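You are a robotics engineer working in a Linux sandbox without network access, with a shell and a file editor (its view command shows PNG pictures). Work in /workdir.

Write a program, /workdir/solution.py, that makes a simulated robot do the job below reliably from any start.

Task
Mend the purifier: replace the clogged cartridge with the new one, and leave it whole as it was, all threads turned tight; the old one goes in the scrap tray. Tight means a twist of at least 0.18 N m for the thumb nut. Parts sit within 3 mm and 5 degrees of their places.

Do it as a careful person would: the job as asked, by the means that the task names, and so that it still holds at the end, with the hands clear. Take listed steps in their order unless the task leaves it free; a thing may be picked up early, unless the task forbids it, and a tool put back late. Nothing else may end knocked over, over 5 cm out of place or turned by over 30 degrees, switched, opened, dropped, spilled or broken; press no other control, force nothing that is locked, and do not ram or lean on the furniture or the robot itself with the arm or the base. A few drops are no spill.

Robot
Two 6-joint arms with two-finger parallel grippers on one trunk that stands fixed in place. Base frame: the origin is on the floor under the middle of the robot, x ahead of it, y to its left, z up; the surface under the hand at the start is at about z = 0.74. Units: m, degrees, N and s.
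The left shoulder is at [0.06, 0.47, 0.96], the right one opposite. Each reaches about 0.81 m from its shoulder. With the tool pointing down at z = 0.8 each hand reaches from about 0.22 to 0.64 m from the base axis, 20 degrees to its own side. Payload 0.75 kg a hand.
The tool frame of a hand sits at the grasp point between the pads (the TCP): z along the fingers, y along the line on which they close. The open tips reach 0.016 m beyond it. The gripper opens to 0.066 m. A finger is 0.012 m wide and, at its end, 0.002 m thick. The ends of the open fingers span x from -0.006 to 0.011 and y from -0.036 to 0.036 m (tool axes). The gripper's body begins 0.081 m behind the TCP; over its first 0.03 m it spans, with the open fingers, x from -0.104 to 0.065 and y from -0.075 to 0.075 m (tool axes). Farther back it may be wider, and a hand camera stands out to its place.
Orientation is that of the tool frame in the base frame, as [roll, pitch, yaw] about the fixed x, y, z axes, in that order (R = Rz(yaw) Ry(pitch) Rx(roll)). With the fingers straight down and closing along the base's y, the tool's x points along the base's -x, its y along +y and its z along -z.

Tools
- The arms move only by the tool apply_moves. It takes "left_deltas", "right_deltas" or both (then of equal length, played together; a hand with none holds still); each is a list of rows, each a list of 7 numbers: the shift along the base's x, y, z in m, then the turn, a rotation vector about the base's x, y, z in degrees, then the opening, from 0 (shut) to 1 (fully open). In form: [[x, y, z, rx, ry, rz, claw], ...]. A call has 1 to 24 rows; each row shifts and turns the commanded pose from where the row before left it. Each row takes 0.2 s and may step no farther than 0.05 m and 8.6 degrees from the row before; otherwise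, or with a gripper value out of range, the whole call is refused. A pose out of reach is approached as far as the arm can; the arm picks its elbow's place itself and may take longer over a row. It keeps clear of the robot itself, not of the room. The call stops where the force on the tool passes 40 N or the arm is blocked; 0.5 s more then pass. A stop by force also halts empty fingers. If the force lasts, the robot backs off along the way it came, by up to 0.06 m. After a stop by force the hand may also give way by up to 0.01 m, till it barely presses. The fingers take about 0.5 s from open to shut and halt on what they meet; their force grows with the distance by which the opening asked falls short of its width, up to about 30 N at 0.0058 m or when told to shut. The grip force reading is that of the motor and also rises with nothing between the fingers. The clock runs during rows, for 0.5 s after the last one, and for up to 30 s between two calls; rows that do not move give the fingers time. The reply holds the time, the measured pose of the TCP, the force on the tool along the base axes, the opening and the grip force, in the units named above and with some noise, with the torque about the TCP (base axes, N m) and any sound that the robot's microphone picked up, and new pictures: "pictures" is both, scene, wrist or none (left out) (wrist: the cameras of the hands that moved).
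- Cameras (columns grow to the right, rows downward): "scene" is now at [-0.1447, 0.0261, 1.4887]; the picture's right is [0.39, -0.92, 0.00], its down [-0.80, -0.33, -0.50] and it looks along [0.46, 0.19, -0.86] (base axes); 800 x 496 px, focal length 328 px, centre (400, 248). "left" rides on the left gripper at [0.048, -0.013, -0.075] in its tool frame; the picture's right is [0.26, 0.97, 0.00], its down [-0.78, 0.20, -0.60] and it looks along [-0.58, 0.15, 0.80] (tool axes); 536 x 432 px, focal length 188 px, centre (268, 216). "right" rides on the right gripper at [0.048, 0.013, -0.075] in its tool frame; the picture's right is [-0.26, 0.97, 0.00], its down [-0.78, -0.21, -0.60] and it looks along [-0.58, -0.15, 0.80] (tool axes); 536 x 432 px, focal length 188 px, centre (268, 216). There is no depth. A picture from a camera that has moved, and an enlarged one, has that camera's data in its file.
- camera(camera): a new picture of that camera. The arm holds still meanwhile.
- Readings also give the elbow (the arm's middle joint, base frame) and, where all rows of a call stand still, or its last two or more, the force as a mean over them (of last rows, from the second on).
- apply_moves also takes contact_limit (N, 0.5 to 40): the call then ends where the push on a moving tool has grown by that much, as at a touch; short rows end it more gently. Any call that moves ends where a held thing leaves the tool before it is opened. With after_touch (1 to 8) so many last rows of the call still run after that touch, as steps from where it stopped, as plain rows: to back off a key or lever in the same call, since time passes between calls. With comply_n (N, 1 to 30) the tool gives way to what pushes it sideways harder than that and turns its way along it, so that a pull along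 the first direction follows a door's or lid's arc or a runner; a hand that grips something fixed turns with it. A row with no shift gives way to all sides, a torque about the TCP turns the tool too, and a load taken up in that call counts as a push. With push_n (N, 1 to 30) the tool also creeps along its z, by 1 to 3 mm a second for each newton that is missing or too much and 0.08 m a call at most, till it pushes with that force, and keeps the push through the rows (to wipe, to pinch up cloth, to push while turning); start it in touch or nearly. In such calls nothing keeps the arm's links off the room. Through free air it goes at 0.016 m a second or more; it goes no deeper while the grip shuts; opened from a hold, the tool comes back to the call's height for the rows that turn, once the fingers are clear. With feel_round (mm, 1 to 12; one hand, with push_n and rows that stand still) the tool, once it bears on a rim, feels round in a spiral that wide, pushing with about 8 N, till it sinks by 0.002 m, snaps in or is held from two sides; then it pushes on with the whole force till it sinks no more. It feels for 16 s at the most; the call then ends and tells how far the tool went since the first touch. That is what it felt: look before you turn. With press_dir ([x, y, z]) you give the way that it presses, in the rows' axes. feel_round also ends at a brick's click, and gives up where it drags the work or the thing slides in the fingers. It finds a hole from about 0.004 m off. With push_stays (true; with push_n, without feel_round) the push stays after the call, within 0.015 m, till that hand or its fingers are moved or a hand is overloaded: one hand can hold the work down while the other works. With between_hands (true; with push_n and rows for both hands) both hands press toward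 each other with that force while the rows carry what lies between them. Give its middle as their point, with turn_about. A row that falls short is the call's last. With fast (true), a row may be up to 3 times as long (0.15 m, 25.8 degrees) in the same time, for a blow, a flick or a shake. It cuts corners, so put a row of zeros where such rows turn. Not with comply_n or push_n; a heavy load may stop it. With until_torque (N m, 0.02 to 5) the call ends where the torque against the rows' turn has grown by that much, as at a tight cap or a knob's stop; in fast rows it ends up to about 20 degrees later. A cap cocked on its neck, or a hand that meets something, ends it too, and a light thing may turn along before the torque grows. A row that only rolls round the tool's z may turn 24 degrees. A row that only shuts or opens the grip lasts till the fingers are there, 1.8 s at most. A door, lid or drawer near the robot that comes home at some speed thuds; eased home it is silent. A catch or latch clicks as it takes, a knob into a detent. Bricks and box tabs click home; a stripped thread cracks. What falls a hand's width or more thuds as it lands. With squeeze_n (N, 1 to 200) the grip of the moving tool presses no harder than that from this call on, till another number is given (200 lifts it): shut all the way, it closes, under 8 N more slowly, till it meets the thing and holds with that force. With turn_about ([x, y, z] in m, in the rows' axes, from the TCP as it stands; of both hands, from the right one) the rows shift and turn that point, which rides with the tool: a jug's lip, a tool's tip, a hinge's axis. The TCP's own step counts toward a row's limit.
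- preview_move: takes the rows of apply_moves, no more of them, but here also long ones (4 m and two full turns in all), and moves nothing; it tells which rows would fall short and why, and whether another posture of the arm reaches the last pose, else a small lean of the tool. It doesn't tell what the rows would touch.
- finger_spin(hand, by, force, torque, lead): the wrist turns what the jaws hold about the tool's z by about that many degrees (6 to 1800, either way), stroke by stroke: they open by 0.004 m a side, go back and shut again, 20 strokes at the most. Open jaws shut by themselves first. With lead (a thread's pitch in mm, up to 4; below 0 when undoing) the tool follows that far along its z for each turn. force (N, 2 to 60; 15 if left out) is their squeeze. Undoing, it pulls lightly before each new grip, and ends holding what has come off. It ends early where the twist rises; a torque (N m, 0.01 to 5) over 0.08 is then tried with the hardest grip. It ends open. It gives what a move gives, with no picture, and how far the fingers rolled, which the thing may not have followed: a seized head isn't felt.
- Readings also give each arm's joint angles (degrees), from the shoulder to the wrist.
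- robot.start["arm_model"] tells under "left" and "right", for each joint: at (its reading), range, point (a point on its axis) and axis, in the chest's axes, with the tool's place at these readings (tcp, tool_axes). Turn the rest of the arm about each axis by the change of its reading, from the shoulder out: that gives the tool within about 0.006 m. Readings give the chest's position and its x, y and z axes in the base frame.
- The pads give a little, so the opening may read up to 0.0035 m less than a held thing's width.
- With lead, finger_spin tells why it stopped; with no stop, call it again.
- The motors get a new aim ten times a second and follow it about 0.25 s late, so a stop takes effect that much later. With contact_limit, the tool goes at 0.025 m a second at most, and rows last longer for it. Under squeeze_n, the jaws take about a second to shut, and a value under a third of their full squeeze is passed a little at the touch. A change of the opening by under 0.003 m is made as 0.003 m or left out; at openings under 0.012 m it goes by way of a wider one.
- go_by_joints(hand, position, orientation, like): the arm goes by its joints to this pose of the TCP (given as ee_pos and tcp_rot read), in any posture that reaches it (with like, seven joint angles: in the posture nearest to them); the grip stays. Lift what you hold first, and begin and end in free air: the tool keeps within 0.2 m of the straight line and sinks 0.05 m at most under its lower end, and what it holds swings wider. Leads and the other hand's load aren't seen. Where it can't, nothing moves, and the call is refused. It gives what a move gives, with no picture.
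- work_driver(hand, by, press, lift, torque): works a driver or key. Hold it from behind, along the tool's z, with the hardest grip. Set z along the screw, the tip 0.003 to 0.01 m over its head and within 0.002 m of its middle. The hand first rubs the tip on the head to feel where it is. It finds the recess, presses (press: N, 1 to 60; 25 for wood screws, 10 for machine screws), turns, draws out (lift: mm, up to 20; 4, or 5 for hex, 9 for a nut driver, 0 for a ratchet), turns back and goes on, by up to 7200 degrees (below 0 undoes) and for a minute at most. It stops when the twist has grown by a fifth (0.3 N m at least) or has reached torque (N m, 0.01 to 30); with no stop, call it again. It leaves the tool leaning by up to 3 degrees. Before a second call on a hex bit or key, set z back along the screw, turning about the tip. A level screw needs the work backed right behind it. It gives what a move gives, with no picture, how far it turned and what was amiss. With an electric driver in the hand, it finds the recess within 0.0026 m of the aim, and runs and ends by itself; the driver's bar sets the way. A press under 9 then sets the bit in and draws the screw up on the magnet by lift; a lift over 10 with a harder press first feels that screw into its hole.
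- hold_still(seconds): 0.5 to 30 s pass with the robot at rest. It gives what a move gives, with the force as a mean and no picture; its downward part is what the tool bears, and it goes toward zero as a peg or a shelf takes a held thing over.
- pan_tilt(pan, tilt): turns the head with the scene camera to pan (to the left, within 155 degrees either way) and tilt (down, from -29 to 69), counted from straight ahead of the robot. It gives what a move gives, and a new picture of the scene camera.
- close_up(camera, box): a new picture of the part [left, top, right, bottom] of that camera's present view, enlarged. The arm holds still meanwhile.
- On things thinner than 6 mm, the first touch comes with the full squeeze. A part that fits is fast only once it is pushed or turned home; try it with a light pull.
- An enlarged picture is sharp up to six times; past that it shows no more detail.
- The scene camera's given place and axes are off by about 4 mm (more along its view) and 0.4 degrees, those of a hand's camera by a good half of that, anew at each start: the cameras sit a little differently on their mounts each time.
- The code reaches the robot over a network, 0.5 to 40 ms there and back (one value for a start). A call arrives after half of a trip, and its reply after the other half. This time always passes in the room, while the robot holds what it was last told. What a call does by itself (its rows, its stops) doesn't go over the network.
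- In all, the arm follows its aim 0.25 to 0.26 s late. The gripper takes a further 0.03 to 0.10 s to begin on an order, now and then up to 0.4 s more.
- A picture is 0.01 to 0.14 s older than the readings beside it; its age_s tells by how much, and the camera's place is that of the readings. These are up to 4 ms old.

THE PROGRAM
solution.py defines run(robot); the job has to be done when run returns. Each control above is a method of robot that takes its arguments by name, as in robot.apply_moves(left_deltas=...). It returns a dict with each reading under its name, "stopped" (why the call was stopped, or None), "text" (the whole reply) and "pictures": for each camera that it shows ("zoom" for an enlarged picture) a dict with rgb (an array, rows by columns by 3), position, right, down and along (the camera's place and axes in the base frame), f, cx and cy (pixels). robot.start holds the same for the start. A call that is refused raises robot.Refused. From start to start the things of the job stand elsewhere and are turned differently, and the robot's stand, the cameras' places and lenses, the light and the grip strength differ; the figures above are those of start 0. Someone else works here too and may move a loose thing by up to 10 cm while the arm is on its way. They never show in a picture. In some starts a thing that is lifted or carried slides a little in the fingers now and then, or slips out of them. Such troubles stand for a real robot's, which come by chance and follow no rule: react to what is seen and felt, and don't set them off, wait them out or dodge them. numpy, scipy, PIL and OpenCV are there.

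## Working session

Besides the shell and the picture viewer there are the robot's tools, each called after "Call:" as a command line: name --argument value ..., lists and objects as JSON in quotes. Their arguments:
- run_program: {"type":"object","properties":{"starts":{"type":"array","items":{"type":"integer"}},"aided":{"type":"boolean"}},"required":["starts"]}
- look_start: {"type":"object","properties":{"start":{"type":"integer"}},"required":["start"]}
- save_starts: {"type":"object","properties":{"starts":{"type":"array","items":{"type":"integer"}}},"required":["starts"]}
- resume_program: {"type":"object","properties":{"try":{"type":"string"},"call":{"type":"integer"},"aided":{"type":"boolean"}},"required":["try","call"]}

Start 0 reads:
clock: 0.0
left_ee_pos: [0.3837, 0.3425, 1.0103]
left_tcp_rot: [179.8, -0.7, 180.0]
left_wrist_force: [-0.4, 0.0, 0.2]
left_moment: [0.02, -0.01, 0.01]
left_width: 0.066
left_grasp_force: 0.1
left_joint angles: [21.5, -0.9, 0.0, 100.6, 0.1, 81.0, 21.4]
left_elbow: [0.1109, 0.45, 1.2611]
right_ee_pos: [0.3491, -0.0533, 1.0285]
right_tcp_rot: [-179.2, -0.5, -179.8]
right_wrist_force: [-0.2, 0.4, 0.3]
right_moment: [0.0, 0.01, 0.02]
right_width: 0.066
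right_grasp_force: 0.0
right_joint angles: [55.3, 33.4, 0.0, 46.9, 0.0, 100.6, 55.0]
right_elbow: [0.1819, -0.2939, 1.1779]
chest position: [-0.0001, 0.0001, 0.9599]
chest axes: [[1.0, 0.0, 0.0], [0.0, 1.0, 0.0], [0.0, 0.0, 1.0]]
head pan, tilt: [22.7, 59.8]
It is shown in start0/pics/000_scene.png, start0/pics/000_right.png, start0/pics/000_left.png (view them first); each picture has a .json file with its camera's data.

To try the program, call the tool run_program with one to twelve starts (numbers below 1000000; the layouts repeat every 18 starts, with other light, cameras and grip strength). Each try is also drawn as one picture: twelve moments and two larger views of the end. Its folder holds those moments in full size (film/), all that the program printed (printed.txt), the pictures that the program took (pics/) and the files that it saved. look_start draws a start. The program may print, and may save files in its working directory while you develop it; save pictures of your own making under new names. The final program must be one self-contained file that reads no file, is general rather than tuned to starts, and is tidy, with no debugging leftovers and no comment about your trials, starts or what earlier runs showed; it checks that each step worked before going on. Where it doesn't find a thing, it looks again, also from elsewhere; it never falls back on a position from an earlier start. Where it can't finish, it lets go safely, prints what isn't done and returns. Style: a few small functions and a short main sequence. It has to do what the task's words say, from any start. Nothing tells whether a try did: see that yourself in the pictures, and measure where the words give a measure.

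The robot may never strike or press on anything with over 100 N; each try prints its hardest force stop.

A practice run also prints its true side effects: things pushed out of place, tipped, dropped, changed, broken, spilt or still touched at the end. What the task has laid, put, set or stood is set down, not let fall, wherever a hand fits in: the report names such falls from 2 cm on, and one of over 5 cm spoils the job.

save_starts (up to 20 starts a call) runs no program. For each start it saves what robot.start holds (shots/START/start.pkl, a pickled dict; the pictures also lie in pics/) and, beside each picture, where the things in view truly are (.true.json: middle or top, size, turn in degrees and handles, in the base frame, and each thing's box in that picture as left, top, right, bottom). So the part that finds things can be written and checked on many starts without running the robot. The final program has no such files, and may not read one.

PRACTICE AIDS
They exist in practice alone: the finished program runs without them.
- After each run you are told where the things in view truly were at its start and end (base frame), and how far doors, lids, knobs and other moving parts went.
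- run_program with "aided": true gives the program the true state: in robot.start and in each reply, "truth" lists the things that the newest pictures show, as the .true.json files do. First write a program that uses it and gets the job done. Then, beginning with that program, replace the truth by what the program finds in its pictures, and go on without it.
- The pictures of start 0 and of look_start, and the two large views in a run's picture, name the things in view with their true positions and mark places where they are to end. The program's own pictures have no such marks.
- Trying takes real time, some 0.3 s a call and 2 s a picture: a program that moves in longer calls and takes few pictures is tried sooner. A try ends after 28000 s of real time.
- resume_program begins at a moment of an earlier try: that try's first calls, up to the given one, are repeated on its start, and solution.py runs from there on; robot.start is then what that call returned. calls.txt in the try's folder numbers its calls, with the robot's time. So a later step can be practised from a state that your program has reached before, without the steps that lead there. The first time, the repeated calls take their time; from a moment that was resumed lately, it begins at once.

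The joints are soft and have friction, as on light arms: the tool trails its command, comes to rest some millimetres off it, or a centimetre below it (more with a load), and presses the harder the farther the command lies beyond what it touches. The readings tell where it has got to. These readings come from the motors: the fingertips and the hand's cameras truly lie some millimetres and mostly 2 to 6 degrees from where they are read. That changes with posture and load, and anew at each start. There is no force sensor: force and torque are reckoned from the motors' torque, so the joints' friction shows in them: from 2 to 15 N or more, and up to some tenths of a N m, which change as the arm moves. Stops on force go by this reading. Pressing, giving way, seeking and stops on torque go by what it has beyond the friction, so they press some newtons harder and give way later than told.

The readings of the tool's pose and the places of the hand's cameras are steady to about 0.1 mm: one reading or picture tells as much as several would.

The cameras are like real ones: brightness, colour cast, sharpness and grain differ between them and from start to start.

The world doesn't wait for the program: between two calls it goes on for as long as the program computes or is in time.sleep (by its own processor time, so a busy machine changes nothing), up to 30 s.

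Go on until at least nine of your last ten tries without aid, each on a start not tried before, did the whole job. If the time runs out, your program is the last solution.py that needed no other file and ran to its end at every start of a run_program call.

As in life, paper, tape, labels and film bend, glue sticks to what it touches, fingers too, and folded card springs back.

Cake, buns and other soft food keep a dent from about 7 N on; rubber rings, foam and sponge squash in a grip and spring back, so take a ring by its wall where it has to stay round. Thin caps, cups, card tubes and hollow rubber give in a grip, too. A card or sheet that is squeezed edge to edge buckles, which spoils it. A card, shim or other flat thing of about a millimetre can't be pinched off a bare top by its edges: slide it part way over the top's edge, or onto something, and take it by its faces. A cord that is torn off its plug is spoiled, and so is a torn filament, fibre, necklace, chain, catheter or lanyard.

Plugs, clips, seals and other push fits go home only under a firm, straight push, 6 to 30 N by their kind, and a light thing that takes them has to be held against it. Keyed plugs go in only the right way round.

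```bash
cd /workdir; ls -laR . | head -50; cat start0/pics/*.json; nproc; python3 -V
```

```text
.:
total 16
drwxr-xr-x  4 agent agent 4096 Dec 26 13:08 .
drwxr-xr-x 22 root  root  4096 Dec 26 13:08 ..
drwxr-xr-x  2 agent agent 4096 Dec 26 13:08 pics
drwxr-xr-x  3 agent agent 4096 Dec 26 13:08 start0

./pics:
total 8
drwxr-xr-x 2 agent agent 4096 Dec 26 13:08 .
drwxr-xr-x 4 agent agent 4096 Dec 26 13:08 ..

./start0:
total 12
drwxr-xr-x 3 agent agent 4096 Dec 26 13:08 .
drwxr-xr-x 4 agent agent 4096 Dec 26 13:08 ..
drwxr-xr-x 2 agent agent 4096 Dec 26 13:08 pics

./start0/pics:
total 1156
drwxr-xr-x 2 agent agent   4096 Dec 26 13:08 .
drwxr-xr-x 3 agent agent   4096 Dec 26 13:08 ..
-rw-r--r-- 1 agent agent    198 Jan  1  1970 000_left.json
-rw-r--r-- 1 agent agent 237516 Jan  1  1970 000_left.png
-rw-r--r-- 1 agent agent    198 Jan  1  1970 000_right.json
-rw-r--r-- 1 agent agent 361446 Jan  1  1970 000_right.png
-rw-r--r-- 1 agent agent    199 Jan  1  1970 000_scene.json
-rw-r--r-- 1 agent agent 558846 Jan  1  1970 000_scene.png
{"position": [0.3369, 0.3309, 1.0858], "right": [-0.2572, 0.9664, 0.0061], "down": [0.7817, 0.2042, 0.5893], "along": [0.5682, 0.1564, -0.8079], "f": 187.8, "cx": 268.0, "cy": 216.0, "age_s": 0.032}{"position": [0.3016, -0.0386, 1.1047], "right": [0.2507, 0.968, -0.0153], "down": [0.781, -0.1929, 0.5939], "along": [0.572, -0.1608, -0.8043], "f": 187.8, "cx": 268.0, "cy": 216.0, "age_s": 0.037}{"position": [-0.1447, 0.0261, 1.4887], "right": [0.3867, -0.9222, 0.0], "down": [-0.7973, -0.3343, -0.5026], "along": [0.4635, 0.1943, -0.8645], "f": 327.9, "cx": 400.0, "cy": 248.0, "age_s": 0.036}2
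Python 3.13.15
```

View /workdir/start0/pics/000_scene.png

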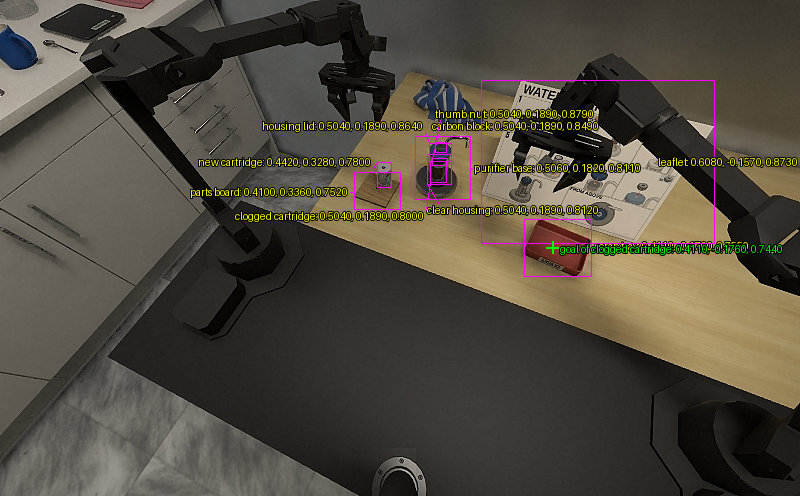

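View /workdir/start0/pics/000_right.png

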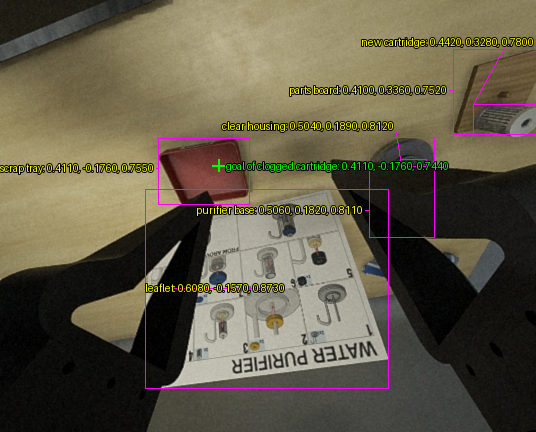

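View /workdir/start0/pics/000_left.png

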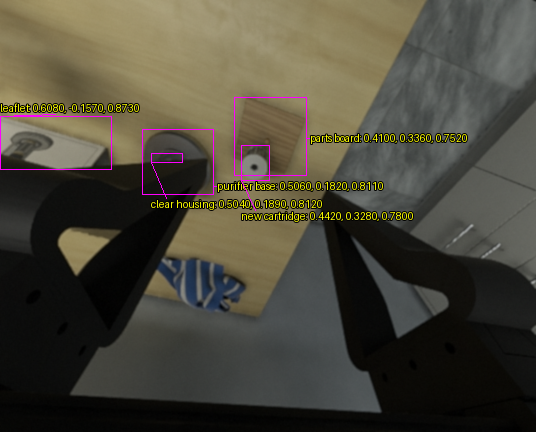

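Call:
save_starts --starts '[0,1,2,3,4,5,6,7,8,9,10,11,12,13,14,15,16,17]'

```text
shots/0: start.pkl, pics/000_scene.true.json, pics/000_right.true.json, pics/000_left.true.json
shots/1: start.pkl, pics/000_scene.true.json, pics/000_right.true.json, pics/000_left.true.json
shots/2: start.pkl, pics/000_scene.true.json, pics/000_right.true.json, pics/000_left.true.json
shots/3: start.pkl, pics/000_scene.true.json, pics/000_right.true.json, pics/000_left.true.json
shots/4: start.pkl, pics/000_scene.true.json, pics/000_right.true.json, pics/000_left.true.json
shots/5: start.pkl, pics/000_scene.true.json, pics/000_right.true.json, pics/000_left.true.json
shots/6: start.pkl, pics/000_scene.true.json, pics/000_right.true.json, pics/000_left.true.json
shots/7: start.pkl, pics/000_scene.true.json, pics/000_right.true.json, pics/000_left.true.json
shots/8: start.pkl, pics/000_scene.true.json, pics/000_right.true.json, pics/000_left.true.json
shots/9: start.pkl, pics/000_scene.true.json, pics/000_right.true.json, pics/000_left.true.json
shots/10: start.pkl, pics/000_scene.true.json, pics/000_right.true.json, pics/000_left.true.json
shots/11: start.pkl, pics/000_scene.true.json, pics/000_right.true.json, pics/000_left.true.json
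shots/12: start.pkl, pics/000_scene.true.json, pics/000_right.true.json, pics/000_left.true.json
shots/13: start.pkl, pics/000_scene.true.json, pics/000_right.true.json, pics/000_left.true.json
shots/14: start.pkl, pics/000_scene.true.json, pics/000_right.true.json, pics/000_left.true.json
shots/15: start.pkl, pics/000_scene.true.json, pics/000_right.true.json, pics/000_left.true.json
shots/16: start.pkl, pics/000_scene.true.json, pics/000_right.true.json, pics/000_left.true.json
shots/17: start.pkl, pics/000_scene.true.json, pics/000_right.true.json, pics/000_left.true.json
```

```bash
cd /workdir; ls -R shots/0; cat shots/0/pics/000_scene.true.json; echo; python3 -c "
import pickle
d=pickle.load(open('shots/0/start.pkl','rb'))
for k,v in d.items():
    if k=='pictures':
        for c,p in v.items(): print(c,{a:(b if a!='rgb' else b.shape) for a,b in p.items()})
    else: print(k,':',v)
"
```

```text
shots/0:
pics
start.pkl

shots/0/pics:
000_left.json
000_left.png
000_left.true.json
000_right.json
000_right.png
000_right.true.json
000_scene.json
000_scene.png
000_scene.true.json
{"time_s": 0.0, "things": [{"name": "purifier base", "centre": [0.506, 0.182, 0.811], "size": [0.139, 0.124, 0.142], "yaw": -75.0, "tilt": 0, "foot_top_z": [0.74, 0.882], "box": [415, 136, 470, 199]}, {"name": "carbon block", "centre": [0.504, 0.189, 0.849], "size": [0.04, 0.04, 0.022], "yaw": -75.0, "tilt": 0, "foot_top_z": [0.838, 0.86], "box": [432, 158, 447, 165]}, {"name": "clear housing", "centre": [0.504, 0.189, 0.812], "size": [0.058, 0.058, 0.1], "yaw": -75.0, "tilt": 0, "foot_top_z": [0.762, 0.862], "box": [427, 154, 451, 184]}, {"name": "housing lid", "centre": [0.504, 0.189, 0.864], "size": [0.058, 0.058, 0.016], "yaw": -75.0, "tilt": 0, "foot_top_z": [0.856, 0.872], "box": [429,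 143, 451, 161]}, {"name": "new cartridge", "centre": [0.442, 0.328, 0.78], "size": [0.04, 0.04, 0.06], "yaw": 44.0, "tilt": 0, "foot_top_z": [0.75, 0.81], "box": [377, 162, 391, 187]}, {"name": "thumb nut", "centre": [0.504, 0.189, 0.879], "size": [0.028, 0.028, 0.015], "yaw": -75.0, "tilt": 0, "foot_top_z": [0.872, 0.887], "box": [435, 142, 446, 152]}, {"name": "clogged cartridge", "centre": [0.504, 0.189, 0.8], "size": [0.04, 0.04, 0.06], "yaw": -75.0, "tilt": 0, "foot_top_z": [0.77, 0.83], "box": [430, 161, 446, 182]}, {"name": "filter scrap", "top": [0.411, -0.176, 0.744], "size": [0.134, 0.104], "yaw": -96.0}, {"name": "parts board", "centre": [0.41, 0.336, 0.752], "size": [0.1, 0.1, 0.024], "yaw": -91.0, "tilt": 0, "foot_top_z": [0.74, 0.764], "box": [354, 172, 400, 209]}, {"name": "scrap tray", "centre": [0.411, -0.176, 0.755], "size": [0.14, 0.11, 0.03], "yaw": -96.0, "tilt": 0, "foot_top_z": [0.74, 0.77], "box": [524, 219, 591, 276]}, {"name": "leaflet", "centre": [0.608, -0.157, 0.873], "size": [0.42, 0.193, 0.265], "yaw": -90.0, "tilt": 0, "foot_top_z": [0.74, 1.005], "box": [481, 80, 714, 243]}]}
stopped : None
text : clock: 0.0
left_ee_pos: [0.3837, 0.3425, 1.0103]
left_tcp_rot: [179.8, -0.7, 180.0]
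left_wrist_force: [-0.4, 0.0, 0.2]
left_moment: [0.02, -0.01, 0.01]
left_width: 0.066
left_grasp_force: 0.1
left_joint angles: [21.5, -0.9, 0.0, 100.6, 0.1, 81.0, 21.4]
left_elbow: [0.1109, 0.45, 1.2611]
right_ee_pos: [0.3491, -0.0533, 1.0285]
right_tcp_rot: [-179.2, -0.5, -179.8]
right_wrist_force: [-0.2, 0.4, 0.3]
right_moment: [0.0, 0.01, 0.02]
right_width: 0.066
right_grasp_force: 0.0
right_joint angles: [55.3, 33.4, 0.0, 46.9, 0.0, 100.6, 55.0]
right_elbow: [0.1819, -0.2939, 1.1779]
chest position: [-0.0001, 0.0001, 0.9599]
chest axes: [[1.0, 0.0, 0.0], [0.0, 1.0, 0.0], [0.0, 0.0, 1.0]]
head pan, tilt: [22.7, 59.8]
clock : 0.0
left_ee_pos : [0.3837, 0.3425, 1.0103]
left_tcp_rot : [179.8, -0.7, 180.0]
left_wrist_force : [-0.4, 0.0, 0.2]
left_moment : [0.02, -0.01, 0.01]
left_width : 0.066
left_grasp_force : 0.1
left_joint angles : [21.5, -0.9, 0.0, 100.6, 0.1, 81.0, 21.4]
left_elbow : [0.1109, 0.45, 1.2611]
right_ee_pos : [0.3491, -0.0533, 1.0285]
right_tcp_rot : [-179.2, -0.5, -179.8]
right_wrist_force : [-0.2, 0.4, 0.3]
right_moment : [0.0, 0.01, 0.02]
right_width : 0.066
right_grasp_force : 0.0
right_joint angles : [55.3, 33.4, 0.0, 46.9, 0.0, 100.6, 55.0]
right_elbow : [0.1819, -0.2939, 1.1779]
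chest position : [-0.0001, 0.0001, 0.9599]
chest axes : [[1.0, 0.0, 0.0], [0.0, 1.0, 0.0], [0.0, 0.0, 1.0]]
head pan, tilt : [22.7, 59.8]
scene {'position': array([-0.1447,  0.0261,  1.4887]), 'right': array([ 0.3867, -0.9222,  0.    ]), 'down': array([-0.7973, -0.3343, -0.5026]), 'along': array([ 0.4635,  0.1943, -0.8645]), 'f': 327.9, 'cx': 400.0, 'cy': 248.0, 'age_s': 0.036, 'rgb': (496, 800, 3)}
right {'position': array([ 0.3016, -0.0386,  1.1047]), 'right': array([ 0.2507,  0.968 , -0.0153]), 'down': array([ 0.781 , -0.1929,  0.5939]), 'along': array([ 0.572 , -0.1608, -0.8043]), 'f': 187.8, 'cx': 268.0, 'cy': 216.0, 'age_s': 0.037, 'rgb': (432, 536, 3)}
left {'position': array([0.3369, 0.3309, 1.0858]), 'right': array([-0.2572,  0.9664,  0.0061]), 'down': array([0.7817, 0.2042, 0.5893]), 'along': array([ 0.5682,  0.1564, -0.8079]), 'f': 187.8, 'cx': 268.0, 'cy': 216.0, 'age_s': 0.032, 'rgb': (432, 536, 3)}
arm_model : {'left': {'at': [21.46, -0.86, 0.0, 100.64, 0.07, 81.01, 21.37], 'range': [[-175.0, 175.0], [-104.0, 70.0], [0.0, 0.0], [2.0, 178.0], [-175.0, 175.0], [-105.0, 126.0], [-175.0, 175.0]], 'point': [[0.06, 0.47, -0.048], [0.06, 0.47, 0.0], [0.06, 0.47, 0.0], [0.1112, 0.4499, 0.3009], [0.2947, 0.3778, 0.2669], [0.3864, 0.3417, 0.2499], [0.385, 0.3421, 0.1452]], 'axis': [[0.0, 0.0, -1.0], [0.3658, 0.9307, 0.0], [0.0, 0.0, 0.0], [0.3658, 0.9307, 0.0], [-0.9172, 0.3605, 0.1698], [0.3656, 0.9308, -0.0012], [0.0132, -0.0039, 0.9999]], 'slides': [False, False, False, False, False, False, False], 'tcp': [0.3838, 0.3425, 0.0502], 'tool_axes': [[-0.9999, 0.0005, 0.0124], [0.0005, 1.0, 0.0039], [-0.0124, 0.0039, -0.9999]]}, 'right': {'at': [55.26, 33.38, 0.0, 46.93, 0.0, 100.65, 55.01], 'range': [[-175.0, 175.0], [-104.0, 70.0], [0.0, 0.0], [2.0, 178.0], [-175.0, 175.0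], [-105.0, 126.0], [-175.0, 175.0]], 'point': [[0.06, -0.47, -0.0481], [0.06, -0.47, 0.0], [0.06, -0.47, 0.0], [0.1824, -0.2935, 0.2177], [0.2947, -0.1315, 0.2514], [0.3509, -0.0505, 0.2683], [0.3499, -0.0519, 0.1635]], 'axis': [[0.0, 0.0, 1.0], [-0.8217, 0.5699, 0.0], [0.0, 0.0, 0.0], [-0.8217, 0.5699, 0.0], [0.5617, 0.81, 0.1683], [-0.8217, 0.5699, 0.0], [-0.0095, -0.0137, -0.9999]], 'slides': [False, False, False, False, False, False, False], 'tcp': [0.3491, -0.0532, 0.0685], 'tool_axes': [[-1.0, -0.0034, 0.0087], [-0.0035, 0.9999, -0.0136], [-0.0087, -0.0137, -0.9999]]}}
```

```bash
cd /workdir; python3 -c "
import pickle,json
from PIL import Image
ims=[]
for s in range(18):
    d=pickle.load(open(f'shots/{s}/start.pkl','rb'))
    ims.append(Image.fromarray(d['pictures']['scene']['rgb']))
for k in range(2):
  M=Image.new('RGB',(2400*2//3,1488*2//3))
  for i in range(9):
    M.paste(ims[k*9+i].resize((533,330),Image.LANCZOS),((i%3)*533,(i//3)*330))
  M.save(f'/tmp/m{k}.png')
"; pip list 2>/dev/null
```

```text
(no output)
```

View /tmp/m0.png

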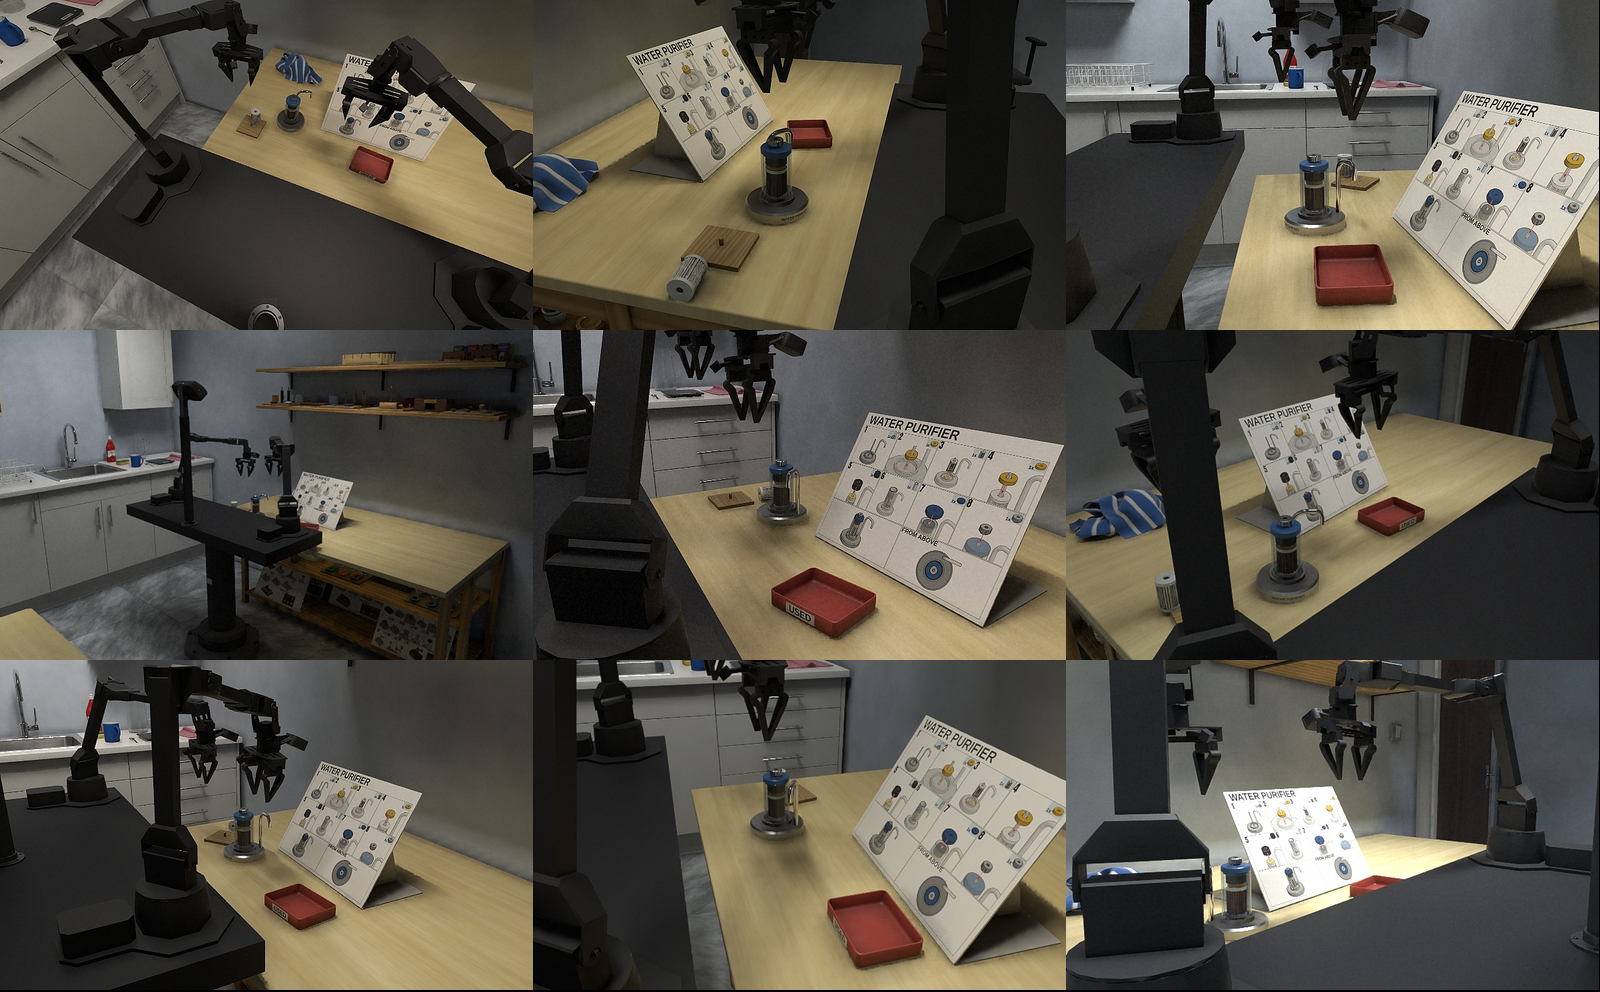

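View /tmp/m1.png

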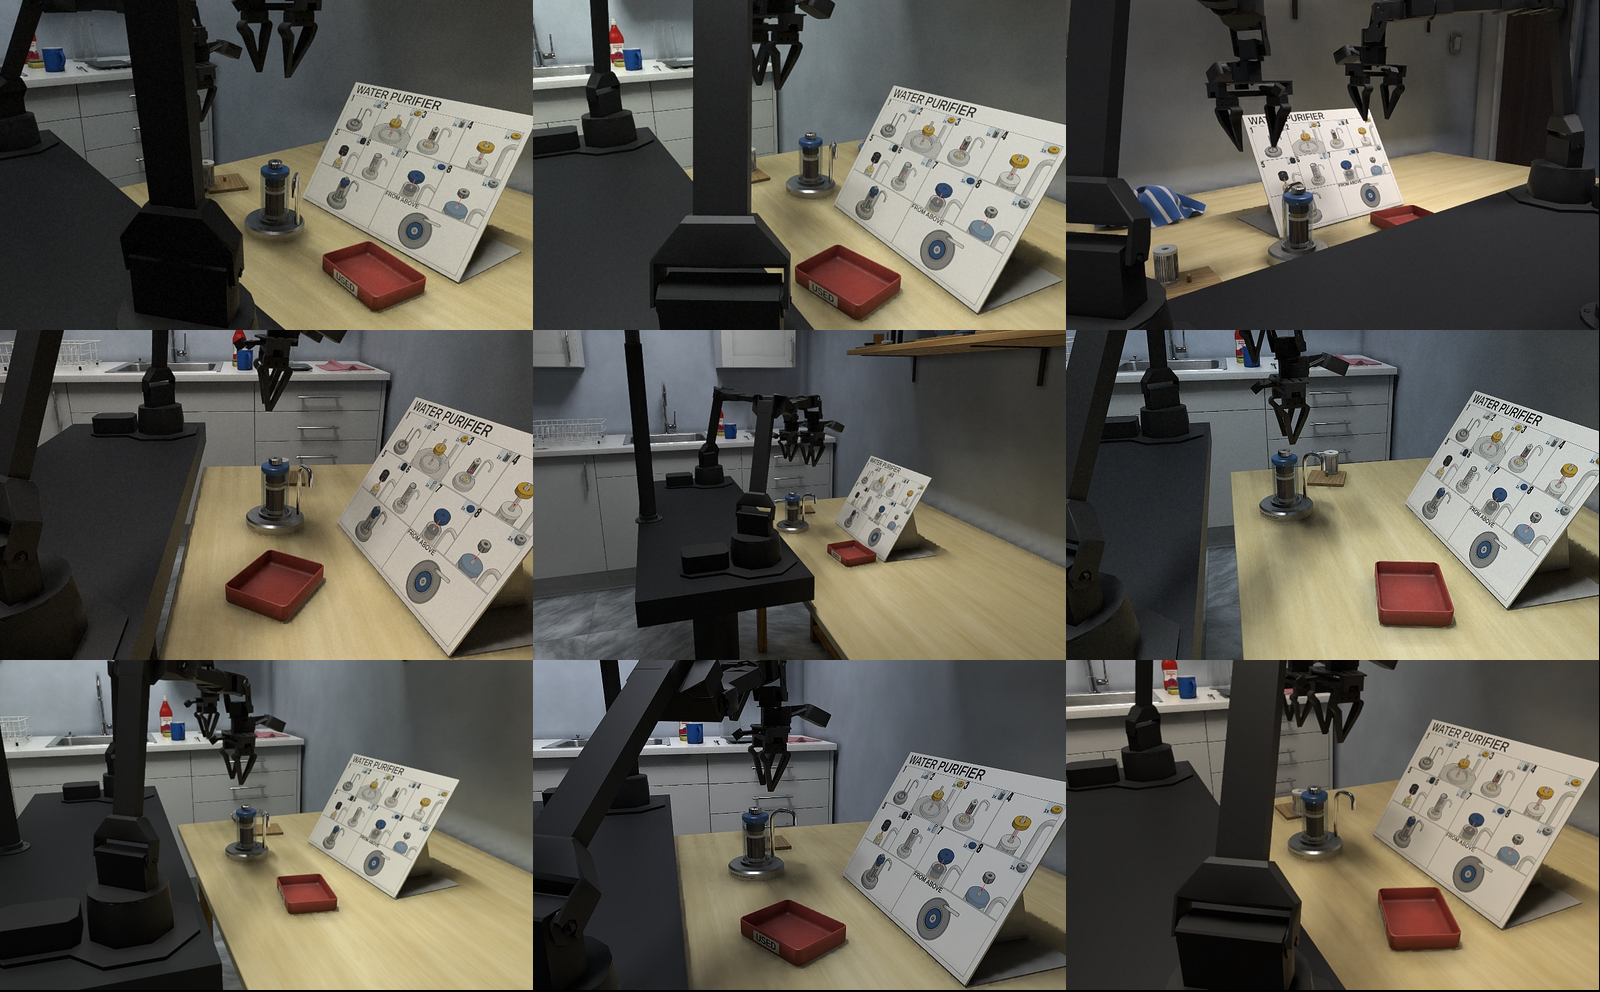

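```bash
cd /workdir; python3 -c "
import json,pickle
for s in range(18):
    T={}
    for c in ('scene','left','right'):
        for t in json.load(open(f'shots/{s}/pics/000_{c}.true.json'))['things']: T[t['name']]=t
    d=pickle.load(open(f'shots/{s}/start.pkl','rb'))
    print(s, d['left_ee_pos'],d['right_ee_pos'],d['head pan, tilt'],d['chest position'], d['pictures']['scene']['position'],d['pictures']['scene']['f'],d['pictures']['left']['f'])
    for n,t in sorted(T.items()): print('    ',n,t.get('centre',t.get('top')),t['size'],t['yaw'],t.get('foot_top_z'))
" | head -150
```

```text
0 [0.3837, 0.3425, 1.0103] [0.3491, -0.0533, 1.0285] [22.7, 59.8] [-0.0001, 0.0001, 0.9599] [-0.1447  0.0261  1.4887] 327.9 187.8
     carbon block [0.504, 0.189, 0.849] [0.04, 0.04, 0.022] -75.0 [0.838, 0.86]
     clear housing [0.504, 0.189, 0.812] [0.058, 0.058, 0.1] -75.0 [0.762, 0.862]
     clogged cartridge [0.504, 0.189, 0.8] [0.04, 0.04, 0.06] -75.0 [0.77, 0.83]
     filter scrap [0.411, -0.176, 0.744] [0.134, 0.104] -96.0 None
     housing lid [0.504, 0.189, 0.864] [0.058, 0.058, 0.016] -75.0 [0.856, 0.872]
     leaflet [0.608, -0.157, 0.873] [0.42, 0.193, 0.265] -90.0 [0.74, 1.005]
     new cartridge [0.442, 0.328, 0.78] [0.04, 0.04, 0.06] 44.0 [0.75, 0.81]
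     parts board [0.41, 0.336, 0.752] [0.1, 0.1, 0.024] -91.0 [0.74, 0.764]
     purifier base [0.506, 0.182, 0.811] [0.139, 0.124, 0.142] -75.0 [0.74, 0.882]
     scrap tray [0.411, -0.176, 0.755] [0.14, 0.11, 0.03] -96.0 [0.74, 0.77]
     thumb nut [0.504, 0.189, 0.879] [0.028, 0.028, 0.015] -75.0 [0.872, 0.887]Traceback (most recent call last):
  File "<string>", line 8, in <module>
    print(s, d['left_ee_pos'],d['right_ee_pos'],d['head pan, tilt'],d['chest position'], d['pictures']['scene']['position'],d['pictures']['scene']['f'],d['pictures']['left']['f'])
                                                ~^^^^^^^^^^^^^^^^^^
KeyError: 'head pan, tilt'
```

```bash
cd /workdir; python3 -c "
import json,pickle
for s in range(18):
    T={}
    for c in ('scene','left','right'):
        for t in json.load(open(f'shots/{s}/pics/000_{c}.true.json'))['things']: T[t['name']]=t
    d=pickle.load(open(f'shots/{s}/start.pkl','rb'))
    print(s, d['left_ee_pos'],d['right_ee_pos'],d.get('head pan, tilt'),d['chest position'], d['pictures']['scene']['position'],d['pictures']['scene']['f'],d['pictures']['left']['f'],d['pictures']['scene']['rgb'].shape,d['pictures']['left']['rgb'].shape)
    for n,t in sorted(T.items()):
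        if n in ('carbon block','clear housing','filter scrap','housing lid','clogged cartridge'): continue
        print('    ',n,t.get('centre',t.get('top')),t['size'],t['yaw'],t.get('tilt'),t.get('foot_top_z'))
"; cat shots/1/pics/000_left.true.json; python3 -c "
import pickle
print(pickle.load(open('/workdir/shots/1/start.pkl','rb'))['text'])"
```

```text
0 [0.3837, 0.3425, 1.0103] [0.3491, -0.0533, 1.0285] [22.7, 59.8] [-0.0001, 0.0001, 0.9599] [-0.1447  0.0261  1.4887] 327.9 187.8 (496, 800, 3) (432, 536, 3)
     leaflet [0.608, -0.157, 0.873] [0.42, 0.193, 0.265] -90.0 0 [0.74, 1.005]
     new cartridge [0.442, 0.328, 0.78] [0.04, 0.04, 0.06] 44.0 0 [0.75, 0.81]
     parts board [0.41, 0.336, 0.752] [0.1, 0.1, 0.024] -91.0 0 [0.74, 0.764]
     purifier base [0.506, 0.182, 0.811] [0.139, 0.124, 0.142] -75.0 0 [0.74, 0.882]
     scrap tray [0.411, -0.176, 0.755] [0.14, 0.11, 0.03] -96.0 0 [0.74, 0.77]
     thumb nut [0.504, 0.189, 0.879] [0.028, 0.028, 0.015] -75.0 0 [0.872, 0.887]
1 [0.3176, 0.1555, 1.0358] [0.34, -0.0946, 1.0359] None [-0.0001, -0.0, 0.9602] [0.1238 0.7735 1.2067] 681.4 187.8 (496, 800, 3) (432, 536, 3)
     centring ring [0.356, 0.039, 0.834] [0.034, 0.034, 0.008] -126.0 0 [0.83, 0.838]
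     leaflet [0.623, -0.235, 0.873] [0.42, 0.193, 0.265] -94.0 0 [0.74, 1.005]
     new cartridge [0.416, 0.297, 0.759] [0.04, 0.04, 0.06] 4.0 90 [0.735, 0.784]
     parts board [0.407, 0.195, 0.752] [0.1, 0.1, 0.024] -91.0 0 [0.74, 0.764]
     purifier base [0.352, 0.033, 0.811] [0.139, 0.124, 0.142] -126.0 0 [0.74, 0.882]
     scrap tray [0.379, -0.326, 0.755] [0.14, 0.11, 0.03] -71.0 0 [0.74, 0.77]
     thumb nut [0.356, 0.039, 0.879] [0.028, 0.028, 0.015] -126.0 0 [0.872, 0.887]
2 [0.3198, 0.1496, 1.0391] [0.4184, -0.2328, 1.0057] None [-0.0001, -0.0, 0.9602] [ 0.3243 -0.8913  1.0859] 669.2 187.8 (496, 800, 3) (432, 536, 3)
     centring ring [0.375, -0.025, 0.834] [0.034, 0.034, 0.008] -63.0 0 [0.83, 0.838]
     leaflet [0.661, -0.204, 0.873] [0.42, 0.193, 0.265] -83.0 0 [0.74, 1.005]
     new cartridge [0.476, 0.297, 0.78] [0.04, 0.04, 0.06] 63.0 0 [0.75, 0.81]
     parts board [0.501, 0.253, 0.752] [0.1, 0.1, 0.024] -122.0 0 [0.74, 0.764]
     purifier base [0.378, -0.032, 0.811] [0.139, 0.124, 0.142] -63.0 0 [0.74, 0.882]
     scrap tray [0.415, -0.267, 0.755] [0.14, 0.11, 0.03] -92.0 0 [0.74, 0.77]
     thumb nut [0.375, -0.025, 0.879] [0.028, 0.028, 0.015] -63.0 0 [0.872, 0.887]
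3 [0.3321, 0.1193, 1.0068] [0.3251, -0.1372, 1.0519] None [0.0001, 0.0, 0.96] [-1.612  -1.9229  1.5915] 681.4 187.8 (496, 800, 3) (432, 536, 3)
     leaflet [0.573, -0.287, 0.873] [0.42, 0.193, 0.265] -97.0 0 [0.74, 1.005]
     new cartridge [0.32, 0.219, 0.78] [0.04, 0.04, 0.06] 138.0 0 [0.75, 0.81]
     parts board [0.36, 0.2, 0.752] [0.1, 0.1, 0.024] -73.0 0 [0.74, 0.764]
     purifier base [0.336, 0.028, 0.811] [0.139, 0.124, 0.142] -55.0 0 [0.74, 0.882]
     scrap tray [0.347, -0.356, 0.755] [0.14, 0.11, 0.03] -66.0 0 [0.74, 0.77]
     thumb nut [0.331, 0.035, 0.879] [0.028, 0.028, 0.015] -55.0 0 [0.872, 0.887]
4 [0.3158, 0.1594, 1.0926] [0.339, -0.0952, 1.0338] None [0.0001, 0.0002, 0.9602] [ 0.0601 -0.8627  1.1517] 669.6 187.8 (496, 800, 3) (432, 536, 3)
     centring ring [0.485, 0.083, 0.834] [0.034, 0.034, 0.008] -138.0 0 [0.83, 0.838]
     leaflet [0.625, -0.253, 0.873] [0.42, 0.193, 0.265] -82.0 0 [0.74, 1.005]
     new cartridge [0.512, 0.219, 0.759] [0.04, 0.04, 0.06] 82.0 90 [0.731, 0.788]
     parts board [0.408, 0.25, 0.752] [0.1, 0.1, 0.024] -90.0 0 [0.74, 0.764]
     purifier base [0.479, 0.078, 0.811] [0.139, 0.124, 0.142] -138.0 0 [0.74, 0.882]
     scrap tray [0.375, -0.314, 0.755] [0.14, 0.11, 0.03] -70.0 0 [0.74, 0.77]
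     thumb nut [0.485, 0.083, 0.879] [0.028, 0.028, 0.015] -138.0 0 [0.872, 0.887]
5 [0.4104, 0.2943, 0.9992] [0.3424, -0.0827, 1.0224] None [-0.0, -0.0, 0.96] [-0.2096  0.6179  1.2759] 681.4 187.8 (496, 800, 3) (432, 536, 3)
     centring ring [0.363, 0.127, 0.834] [0.034, 0.034, 0.008] -131.0 0 [0.83, 0.838]
     leaflet [0.591, -0.189, 0.873] [0.42, 0.193, 0.265] -86.0 0 [0.74, 1.005]
     new cartridge [0.459, 0.324, 0.78] [0.04, 0.04, 0.06] 142.0 0 [0.75, 0.81]
     parts board [0.408, 0.291, 0.752] [0.1, 0.1, 0.024] -104.0 0 [0.74, 0.764]
     purifier base [0.358, 0.121, 0.811] [0.139, 0.124, 0.142] -131.0 0 [0.74, 0.882]
     scrap tray [0.375, -0.232, 0.755] [0.14, 0.11, 0.03] -96.0 0 [0.74, 0.77]
     thumb nut [0.363, 0.127, 0.879] [0.028, 0.028, 0.015] -131.0 0 [0.872, 0.887]
6 [0.3424, 0.0825, 0.9677] [0.3674, -0.2575, 0.9902] None [0.0001, -0.0, 0.96] [-0.1461 -1.186   1.2779] 681.4 187.8 (496, 800, 3) (432, 536, 3)
     centring ring [0.413, -0.051, 0.834] [0.034, 0.034, 0.008] -92.0 0 [0.83, 0.838]
     leaflet [0.61, -0.274, 0.873] [0.42, 0.193, 0.265] -93.0 0 [0.74, 1.005]
     new cartridge [0.498, 0.174, 0.759] [0.04, 0.04, 0.06] -50.0 90 [0.735, 0.784]
     parts board [0.419, 0.102, 0.752] [0.1, 0.1, 0.024] -56.0 0 [0.74, 0.764]
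     purifier base [0.413, -0.058, 0.811] [0.139, 0.124, 0.142] -92.0 0 [0.74, 0.882]
     scrap tray [0.375, -0.411, 0.755] [0.14, 0.11, 0.03] -85.0 0 [0.74, 0.77]
     thumb nut [0.413, -0.051, 0.879] [0.028, 0.028, 0.015] -92.0 0 [0.872, 0.887]
7 [0.2981, 0.1895, 1.0834] [0.3281, -0.1293, 1.0442] None [-0.0002, -0.0002, 0.9602] [ 0.1764 -0.8347  1.237 ] 681.4 187.8 (496, 800, 3) (432, 536, 3)
     centring ring [0.401, 0.084, 0.834] [0.034, 0.034, 0.008] -118.0 0 [0.83, 0.838]
     leaflet [0.646, -0.208, 0.873] [0.42, 0.193, 0.265] -92.0 0 [0.74, 1.005]
     new cartridge [0.453, 0.271, 0.78] [0.04, 0.04, 0.06] 61.0 0 [0.75, 0.81]
     parts board [0.485, 0.251, 0.752] [0.1, 0.1, 0.024] -79.0 0 [0.74, 0.764]
     purifier base [0.398, 0.077, 0.811] [0.139, 0.124, 0.142] -118.0 0 [0.74, 0.882]
     scrap tray [0.459, -0.314, 0.755] [0.14, 0.11, 0.03] -91.0 0 [0.74, 0.77]
     thumb nut [0.401, 0.084, 0.879] [0.028, 0.028, 0.015] -118.0 0 [0.872, 0.887]
8 [0.3829, 0.2355, 1.0276] [0.277, -0.0805, 1.0489] None [0.0001, -0.0001, 0.9599] [-0.2889  0.6564  1.057 ] 681.4 187.8 (496, 800, 3) (432, 536, 3)
     centring ring [0.417, 0.097, 0.834] [0.034, 0.034, 0.008] -24.0 0 [0.83, 0.838]
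     leaflet [0.545, -0.222, 0.873] [0.42, 0.193, 0.265] -88.0 0 [0.74, 1.005]
     new cartridge [0.403, 0.359, 0.759] [0.04, 0.04, 0.06] 173.0 91 [0.73, 0.788]
     parts board [0.373, 0.253, 0.752] [0.1, 0.1, 0.024] -90.0 0 [0.74, 0.764]
     purifier base [0.424, 0.094, 0.811] [0.139, 0.124, 0.142] -24.0 0 [0.74, 0.882]
     scrap tray [0.339, -0.302, 0.755] [0.14, 0.11, 0.03] -83.0 0 [0.74, 0.77]
     thumb nut [0.417, 0.097, 0.879] [0.028, 0.028, 0.015] -24.0 0 [0.872, 0.887]
9 [0.349, 0.0442, 0.9677] [0.3234, -0.2644, 1.096] None [0.0, 0.0001, 0.9602] [-0.0897 -0.7849  1.1752] 681.4 187.8 (496, 800, 3) (432, 536, 3)
     centring ring [0.432, -0.127, 0.834] [0.034, 0.034, 0.008] -139.0 0 [0.83, 0.838]
     leaflet [0.659, -0.265, 0.873] [0.42, 0.193, 0.265] -94.0 0 [0.74, 1.005]
     new cartridge [0.428, 0.143, 0.78] [0.04, 0.04, 0.06] -37.0 0 [0.75, 0.81]
     parts board [0.477, 0.137, 0.752] [0.1, 0.1, 0.024] -110.0 0 [0.74, 0.764]
     purifier base [0.426, -0.132, 0.811] [0.139, 0.124, 0.142] -139.0 0 [0.74, 0.882]
     scrap tray [0.443, -0.374, 0.755] [0.14, 0.11, 0.03] -98.0 0 [0.74, 0.77]
     thumb nut [0.432, -0.127, 0.879] [0.028, 0.028, 0.015] -139.0 0 [0.872, 0.887]
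10 [0.3585, 0.2145, 1.0437] [0.2777, -0.0754, 1.0611] None [-0.0001, -0.0001, 0.96] [-0.0145 -0.7389  1.1616] 643.2 187.8 (496, 800, 3) (432, 536, 3)
     centring ring [0.477, 0.129, 0.834] [0.034, 0.034, 0.008] -113.0 0 [0.83, 0.838]
     leaflet [0.561, -0.196, 0.873] [0.42, 0.193, 0.265] -93.0 0 [0.74, 1.005]
     new cartridge [0.386, 0.313, 0.78] [0.04, 0.04, 0.06] -8.0 0 [0.75, 0.81]
     parts board [0.364, 0.284, 0.752] [0.1, 0.1, 0.024] -89.0 0 [0.74, 0.764]
     purifier base [0.474, 0.122, 0.811] [0.139, 0.124, 0.142] -113.0 0 [0.74, 0.882]
     scrap tray [0.328, -0.25, 0.755] [0.14, 0.11, 0.03] -75.0 0 [0.74, 0.77]
     thumb nut [0.477, 0.129, 0.879] [0.028, 0.028, 0.015] -113.0 0 [0.872, 0.887]
11 [0.3264, 0.1336, 0.992] [0.3189, -0.1515, 1.0258] None [-0.0, -0.0, 0.9599] [-0.3325  0.5469  1.1054] 681.4 187.8 (496, 800, 3) (432, 536, 3)
     centring ring [0.352, 0.029, 0.834] [0.034, 0.034, 0.008] -75.0 0 [0.83, 0.838]
     leaflet [0.552, -0.209, 0.873] [0.42, 0.193, 0.265] -91.0 0 [0.74, 1.005]
     new cartridge [0.4, 0.278, 0.78] [0.04, 0.04, 0.06] -64.0 0 [0.75, 0.81]
     parts board [0.372, 0.25, 0.752] [0.1, 0.1, 0.024] -98.0 0 [0.74, 0.764]
     purifier base [0.354, 0.022, 0.811] [0.139, 0.124, 0.142] -75.0 0 [0.74, 0.882]
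     scrap tray [0.341, -0.286, 0.755] [0.14, 0.11, 0.03] -102.0 0 [0.74, 0.77]
     thumb nut [0.352, 0.029, 0.879] [0.028, 0.028, 0.015] -75.0 0 [0.872, 0.887]
12 [0.3622, 0.206, 1.0094] [0.3406, -0.0912, 1.0254] None [0.0, 0.0001, 0.96] [ 0.2895 -0.8594  1.1543] 681.4 187.8 (496, 800, 3) (432, 536, 3)
     centring ring [0.361, 0.022, 0.834] [0.034, 0.034, 0.008] -75.0 0 [0.83, 0.838]
     leaflet [0.619, -0.182, 0.873] [0.42, 0.193, 0.265] -81.0 0 [0.74, 1.005]
     new cartridge [0.394, 0.259, 0.78] [0.04, 0.04, 0.06] -158.0 0 [0.75, 0.81]
     parts board [0.412, 0.3, 0.752] [0.1, 0.1, 0.024] -95.0 0 [0.74, 0.764]
     purifier base [0.363, 0.015, 0.811] [0.139, 0.124, 0.142] -75.0 0 [0.74, 0.882]
     scrap tray [0.344, -0.234, 0.755] [0.14, 0.11, 0.03] -124.0 0 [0.74, 0.77]
     thumb nut [0.361, 0.022, 0.879] [0.028, 0.028, 0.015] -75.0 0 [0.872, 0.887]
13 [0.3329, 0.1178, 1.0061] [0.329, -0.1263, 1.0311] None [-0.0001, -0.0001, 0.96] [-0.1824 -1.5669  1.3164] 681.4 187.8 (496, 800, 3) (432, 536, 3)
     leaflet [0.587, -0.181, 0.873] [0.42, 0.193, 0.265] -91.0 0 [0.74, 1.005]
     new cartridge [0.393, 0.24, 0.78] [0.04, 0.04, 0.06] 104.0 0 [0.75, 0.81]
     parts board [0.421, 0.227, 0.752] [0.1, 0.1, 0.024] -97.0 0 [0.74, 0.764]
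     purifier base [0.316, 0.005, 0.811] [0.139, 0.124, 0.142] -58.0 0 [0.74, 0.882]
     scrap tray [0.408, -0.315, 0.755] [0.14, 0.11, 0.03] -84.0 0 [0.74, 0.77]
     thumb nut [0.312, 0.011, 0.879] [0.028, 0.028, 0.015] -58.0 0 [0.872, 0.887]
14 [0.3047, 0.1795, 1.0843] [0.3459, -0.0639, 0.9679] None [-0.0001, 0.0, 0.9601] [ 0.2312 -0.8852  1.1805] 681.4 187.8 (496, 800, 3) (432, 536, 3)
     centring ring [0.35, 0.078, 0.834] [0.034, 0.034, 0.008] -55.0 0 [0.83, 0.838]
     leaflet [0.728, -0.16, 0.873] [0.42, 0.193, 0.265] -89.0 0 [0.74, 1.005]
     new cartridge [0.502, 0.281, 0.78] [0.04, 0.04, 0.06] -128.0 0 [0.75, 0.81]
     parts board [0.484, 0.256, 0.752] [0.1, 0.1, 0.024] -109.0 0 [0.74, 0.764]
     purifier base [0.354, 0.072, 0.811] [0.139, 0.124, 0.142] -55.0 0 [0.74, 0.882]
     scrap tray [0.499, -0.31, 0.755] [0.14, 0.11, 0.03] -105.0 0 [0.74, 0.77]
     thumb nut [0.35, 0.078, 0.879] [0.028, 0.028, 0.015] -55.0 0 [0.872, 0.887]
15 [0.3123, 0.1653, 1.076] [0.3243, -0.1387, 1.0061] None [0.0001, -0.0001, 0.96] [ 0.0745 -1.1452  1.2119] 681.4 187.8 (496, 800, 3) (432, 536, 3)
     centring ring [0.384, 0.029, 0.834] [0.034, 0.034, 0.008] -97.0 0 [0.83, 0.838]
     leaflet [0.703, -0.132, 0.873] [0.42, 0.193, 0.265] -85.0 0 [0.74, 1.005]
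     new cartridge [0.442, 0.33, 0.759] [0.04, 0.04, 0.06] -166.0 90 [0.731, 0.788]
     parts board [0.5, 0.217, 0.752] [0.1, 0.1, 0.024] -98.0 0 [0.74, 0.764]
     purifier base [0.383, 0.022, 0.811] [0.139, 0.124, 0.142] -97.0 0 [0.74, 0.882]
     scrap tray [0.438, -0.282, 0.755] [0.14, 0.11, 0.03] -98.0 0 [0.74, 0.77]
     thumb nut [0.384, 0.029, 0.879] [0.028, 0.028, 0.015] -97.0 0 [0.872, 0.887]
16 [0.3325, 0.2535, 1.0802] [0.3524, 0.0089, 0.967] None [0.0002, -0.0001, 0.9599] [ 0.1762 -0.8026  1.1087] 681.4 187.8 (496, 800, 3) (432, 536, 3)
     centring ring [0.349, 0.136, 0.834] [0.034, 0.034, 0.008] -43.0 0 [0.83, 0.838]
     leaflet [0.622, -0.151, 0.873] [0.42, 0.193, 0.265] -89.0 0 [0.74, 1.005]
     new cartridge [0.393, 0.423, 0.76] [0.04, 0.04, 0.06] 4.0 90 [0.735, 0.785]
     parts board [0.417, 0.318, 0.752] [0.1, 0.1, 0.024] -90.0 0 [0.74, 0.764]
     purifier base [0.355, 0.131, 0.811] [0.139, 0.124, 0.142] -43.0 0 [0.74, 0.882]
     scrap tray [0.347, -0.173, 0.755] [0.14, 0.11, 0.03] -62.0 0 [0.74, 0.77]
     thumb nut [0.349, 0.136, 0.879] [0.028, 0.028, 0.015] -43.0 0 [0.872, 0.887]
17 [0.3685, 0.1953, 1.0146] [0.3452, -0.0737, 1.0348] None [-0.0001, -0.0001, 0.9598] [ 0.0019 -0.7808  1.1916] 681.4 187.8 (496, 800, 3) (432, 536, 3)
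     centring ring [0.359, 0.067, 0.834] [0.034, 0.034, 0.008] -76.0 0 [0.83, 0.838]
     leaflet [0.608, -0.134, 0.873] [0.42, 0.193, 0.265] -90.0 0 [0.74, 1.005]
     new cartridge [0.401, 0.265, 0.78] [0.04, 0.04, 0.06] 110.0 0 [0.75, 0.81]
     parts board [0.408, 0.3, 0.752] [0.1, 0.1, 0.024] -90.0 0 [0.74, 0.764]
     purifier base [0.361, 0.06, 0.811] [0.139, 0.124, 0.142] -76.0 0 [0.74, 0.882]
     scrap tray [0.397, -0.268, 0.755] [0.14, 0.11, 0.03] -112.0 0 [0.74, 0.77]
     thumb nut [0.359, 0.067, 0.879] [0.028, 0.028, 0.015] -76.0 0 [0.872, 0.887]
{"time_s": 0.0, "things": [{"name": "purifier base", "centre": [0.352, 0.033, 0.811], "size": [0.139, 0.124, 0.142], "yaw": -126.0, "tilt": 0, "foot_top_z": [0.74, 0.882], "box": [71, 75, 224, 157]}, {"name": "centring ring", "centre": [0.356, 0.039, 0.766], "size": [0.034, 0.034, 0.008], "yaw": -126.0, "tilt": 0, "foot_top_z": [0.762, 0.77]}, {"name": "centring ring", "centre": [0.356, 0.039, 0.834], "size": [0.034, 0.034, 0.008], "yaw": -126.0, "tilt": 0, "foot_top_z": [0.83, 0.838]}, {"name": "carbon block", "centre": [0.356, 0.039, 0.849], "size": [0.04, 0.04, 0.022], "yaw": -126.0, "tilt": 0, "foot_top_z": [0.838, 0.86]}, {"name": "clear housing", "centre": [0.356, 0.039, 0.812], "size": [0.058, 0.058, 0.1], "yaw": -126.0, "tilt": 0, "foot_top_z": [0.762, 0.862], "box": [149, 101, 202, 154]}, {"name": "housing lid", "centre": [0.356, 0.039, 0.864], "size": [0.058, 0.058, 0.016], "yaw": -126.0, "tilt": 0, "foot_top_z": [0.856, 0.872], "box": [129, 110, 184, 158]}, {"name": "new cartridge", "centre": [0.416, 0.297, 0.759], "size": [0.04, 0.04, 0.06], "yaw": 4.0, "tilt": 90, "foot_top_z": [0.735, 0.784], "box": [300, 167, 335, 190]}, {"name": "thumb nut", "centre": [0.356, 0.039, 0.879], "size": [0.028, 0.028, 0.015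], "yaw": -126.0, "tilt": 0, "foot_top_z": [0.872, 0.887], "box": [137, 127, 167, 154]}, {"name": "clogged cartridge", "centre": [0.356, 0.039, 0.8], "size": [0.04, 0.04, 0.06], "yaw": -126.0, "tilt": 0, "foot_top_z": [0.77, 0.83], "box": [165, 109, 196, 139]}, {"name": "filter scrap", "top": [0.379, -0.326, 0.744], "size": [0.134, 0.104], "yaw": -71.0}, {"name": "parts board", "centre": [0.407, 0.195, 0.752], "size": [0.1, 0.1, 0.024], "yaw": -91.0, "tilt": 0, "foot_top_z": [0.74, 0.764], "box": [241, 132, 301, 190]}, {"name": "scrap tray", "centre": [0.379, -0.326, 0.755], "size": [0.14, 0.11, 0.03], "yaw": -71.0, "tilt": 0, "foot_top_z": [0.74, 0.77], "box": [0, 103, 9, 120]}, {"name": "leaflet", "centre": [0.623, -0.235, 0.873], "size": [0.42, 0.193, 0.265], "yaw": -94.0, "tilt": 0, "foot_top_z": [0.74, 1.005], "box": [57, 224, 168, 370]}]}clock: 0.0
left_ee_pos: [0.3176, 0.1555, 1.0358]
left_tcp_rot: [179.3, -0.6, 179.9]
left_wrist_force: [0.1, 0.4, 0.0]
left_moment: [0.01, 0.0, -0.02]
left_width: 0.066
left_grasp_force: 0.0
left_joint angles: [50.7, 9.8, 0.0, 82.1, 0.0, 89.0, 50.5]
left_elbow: [0.129, 0.3847, 1.2459]
right_ee_pos: [0.34, -0.0946, 1.0359]
right_tcp_rot: [-179.5, -0.6, -179.7]
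right_wrist_force: [0.2, -0.6, 0.0]
right_moment: [0.0, 0.02, 0.01]
right_width: 0.066
right_grasp_force: 0.0
right_joint angles: [53.2, 23.0, 0.0, 62.7, 0.2, 95.1, 52.9]
right_elbow: [0.1631, -0.3318, 1.2129]
chest position: [-0.0001, -0.0, 0.9602]
chest axes: [[1.0, 0.0, 0.0], [0.0, 1.0, 0.0], [0.0, 0.0, 1.0]]
```

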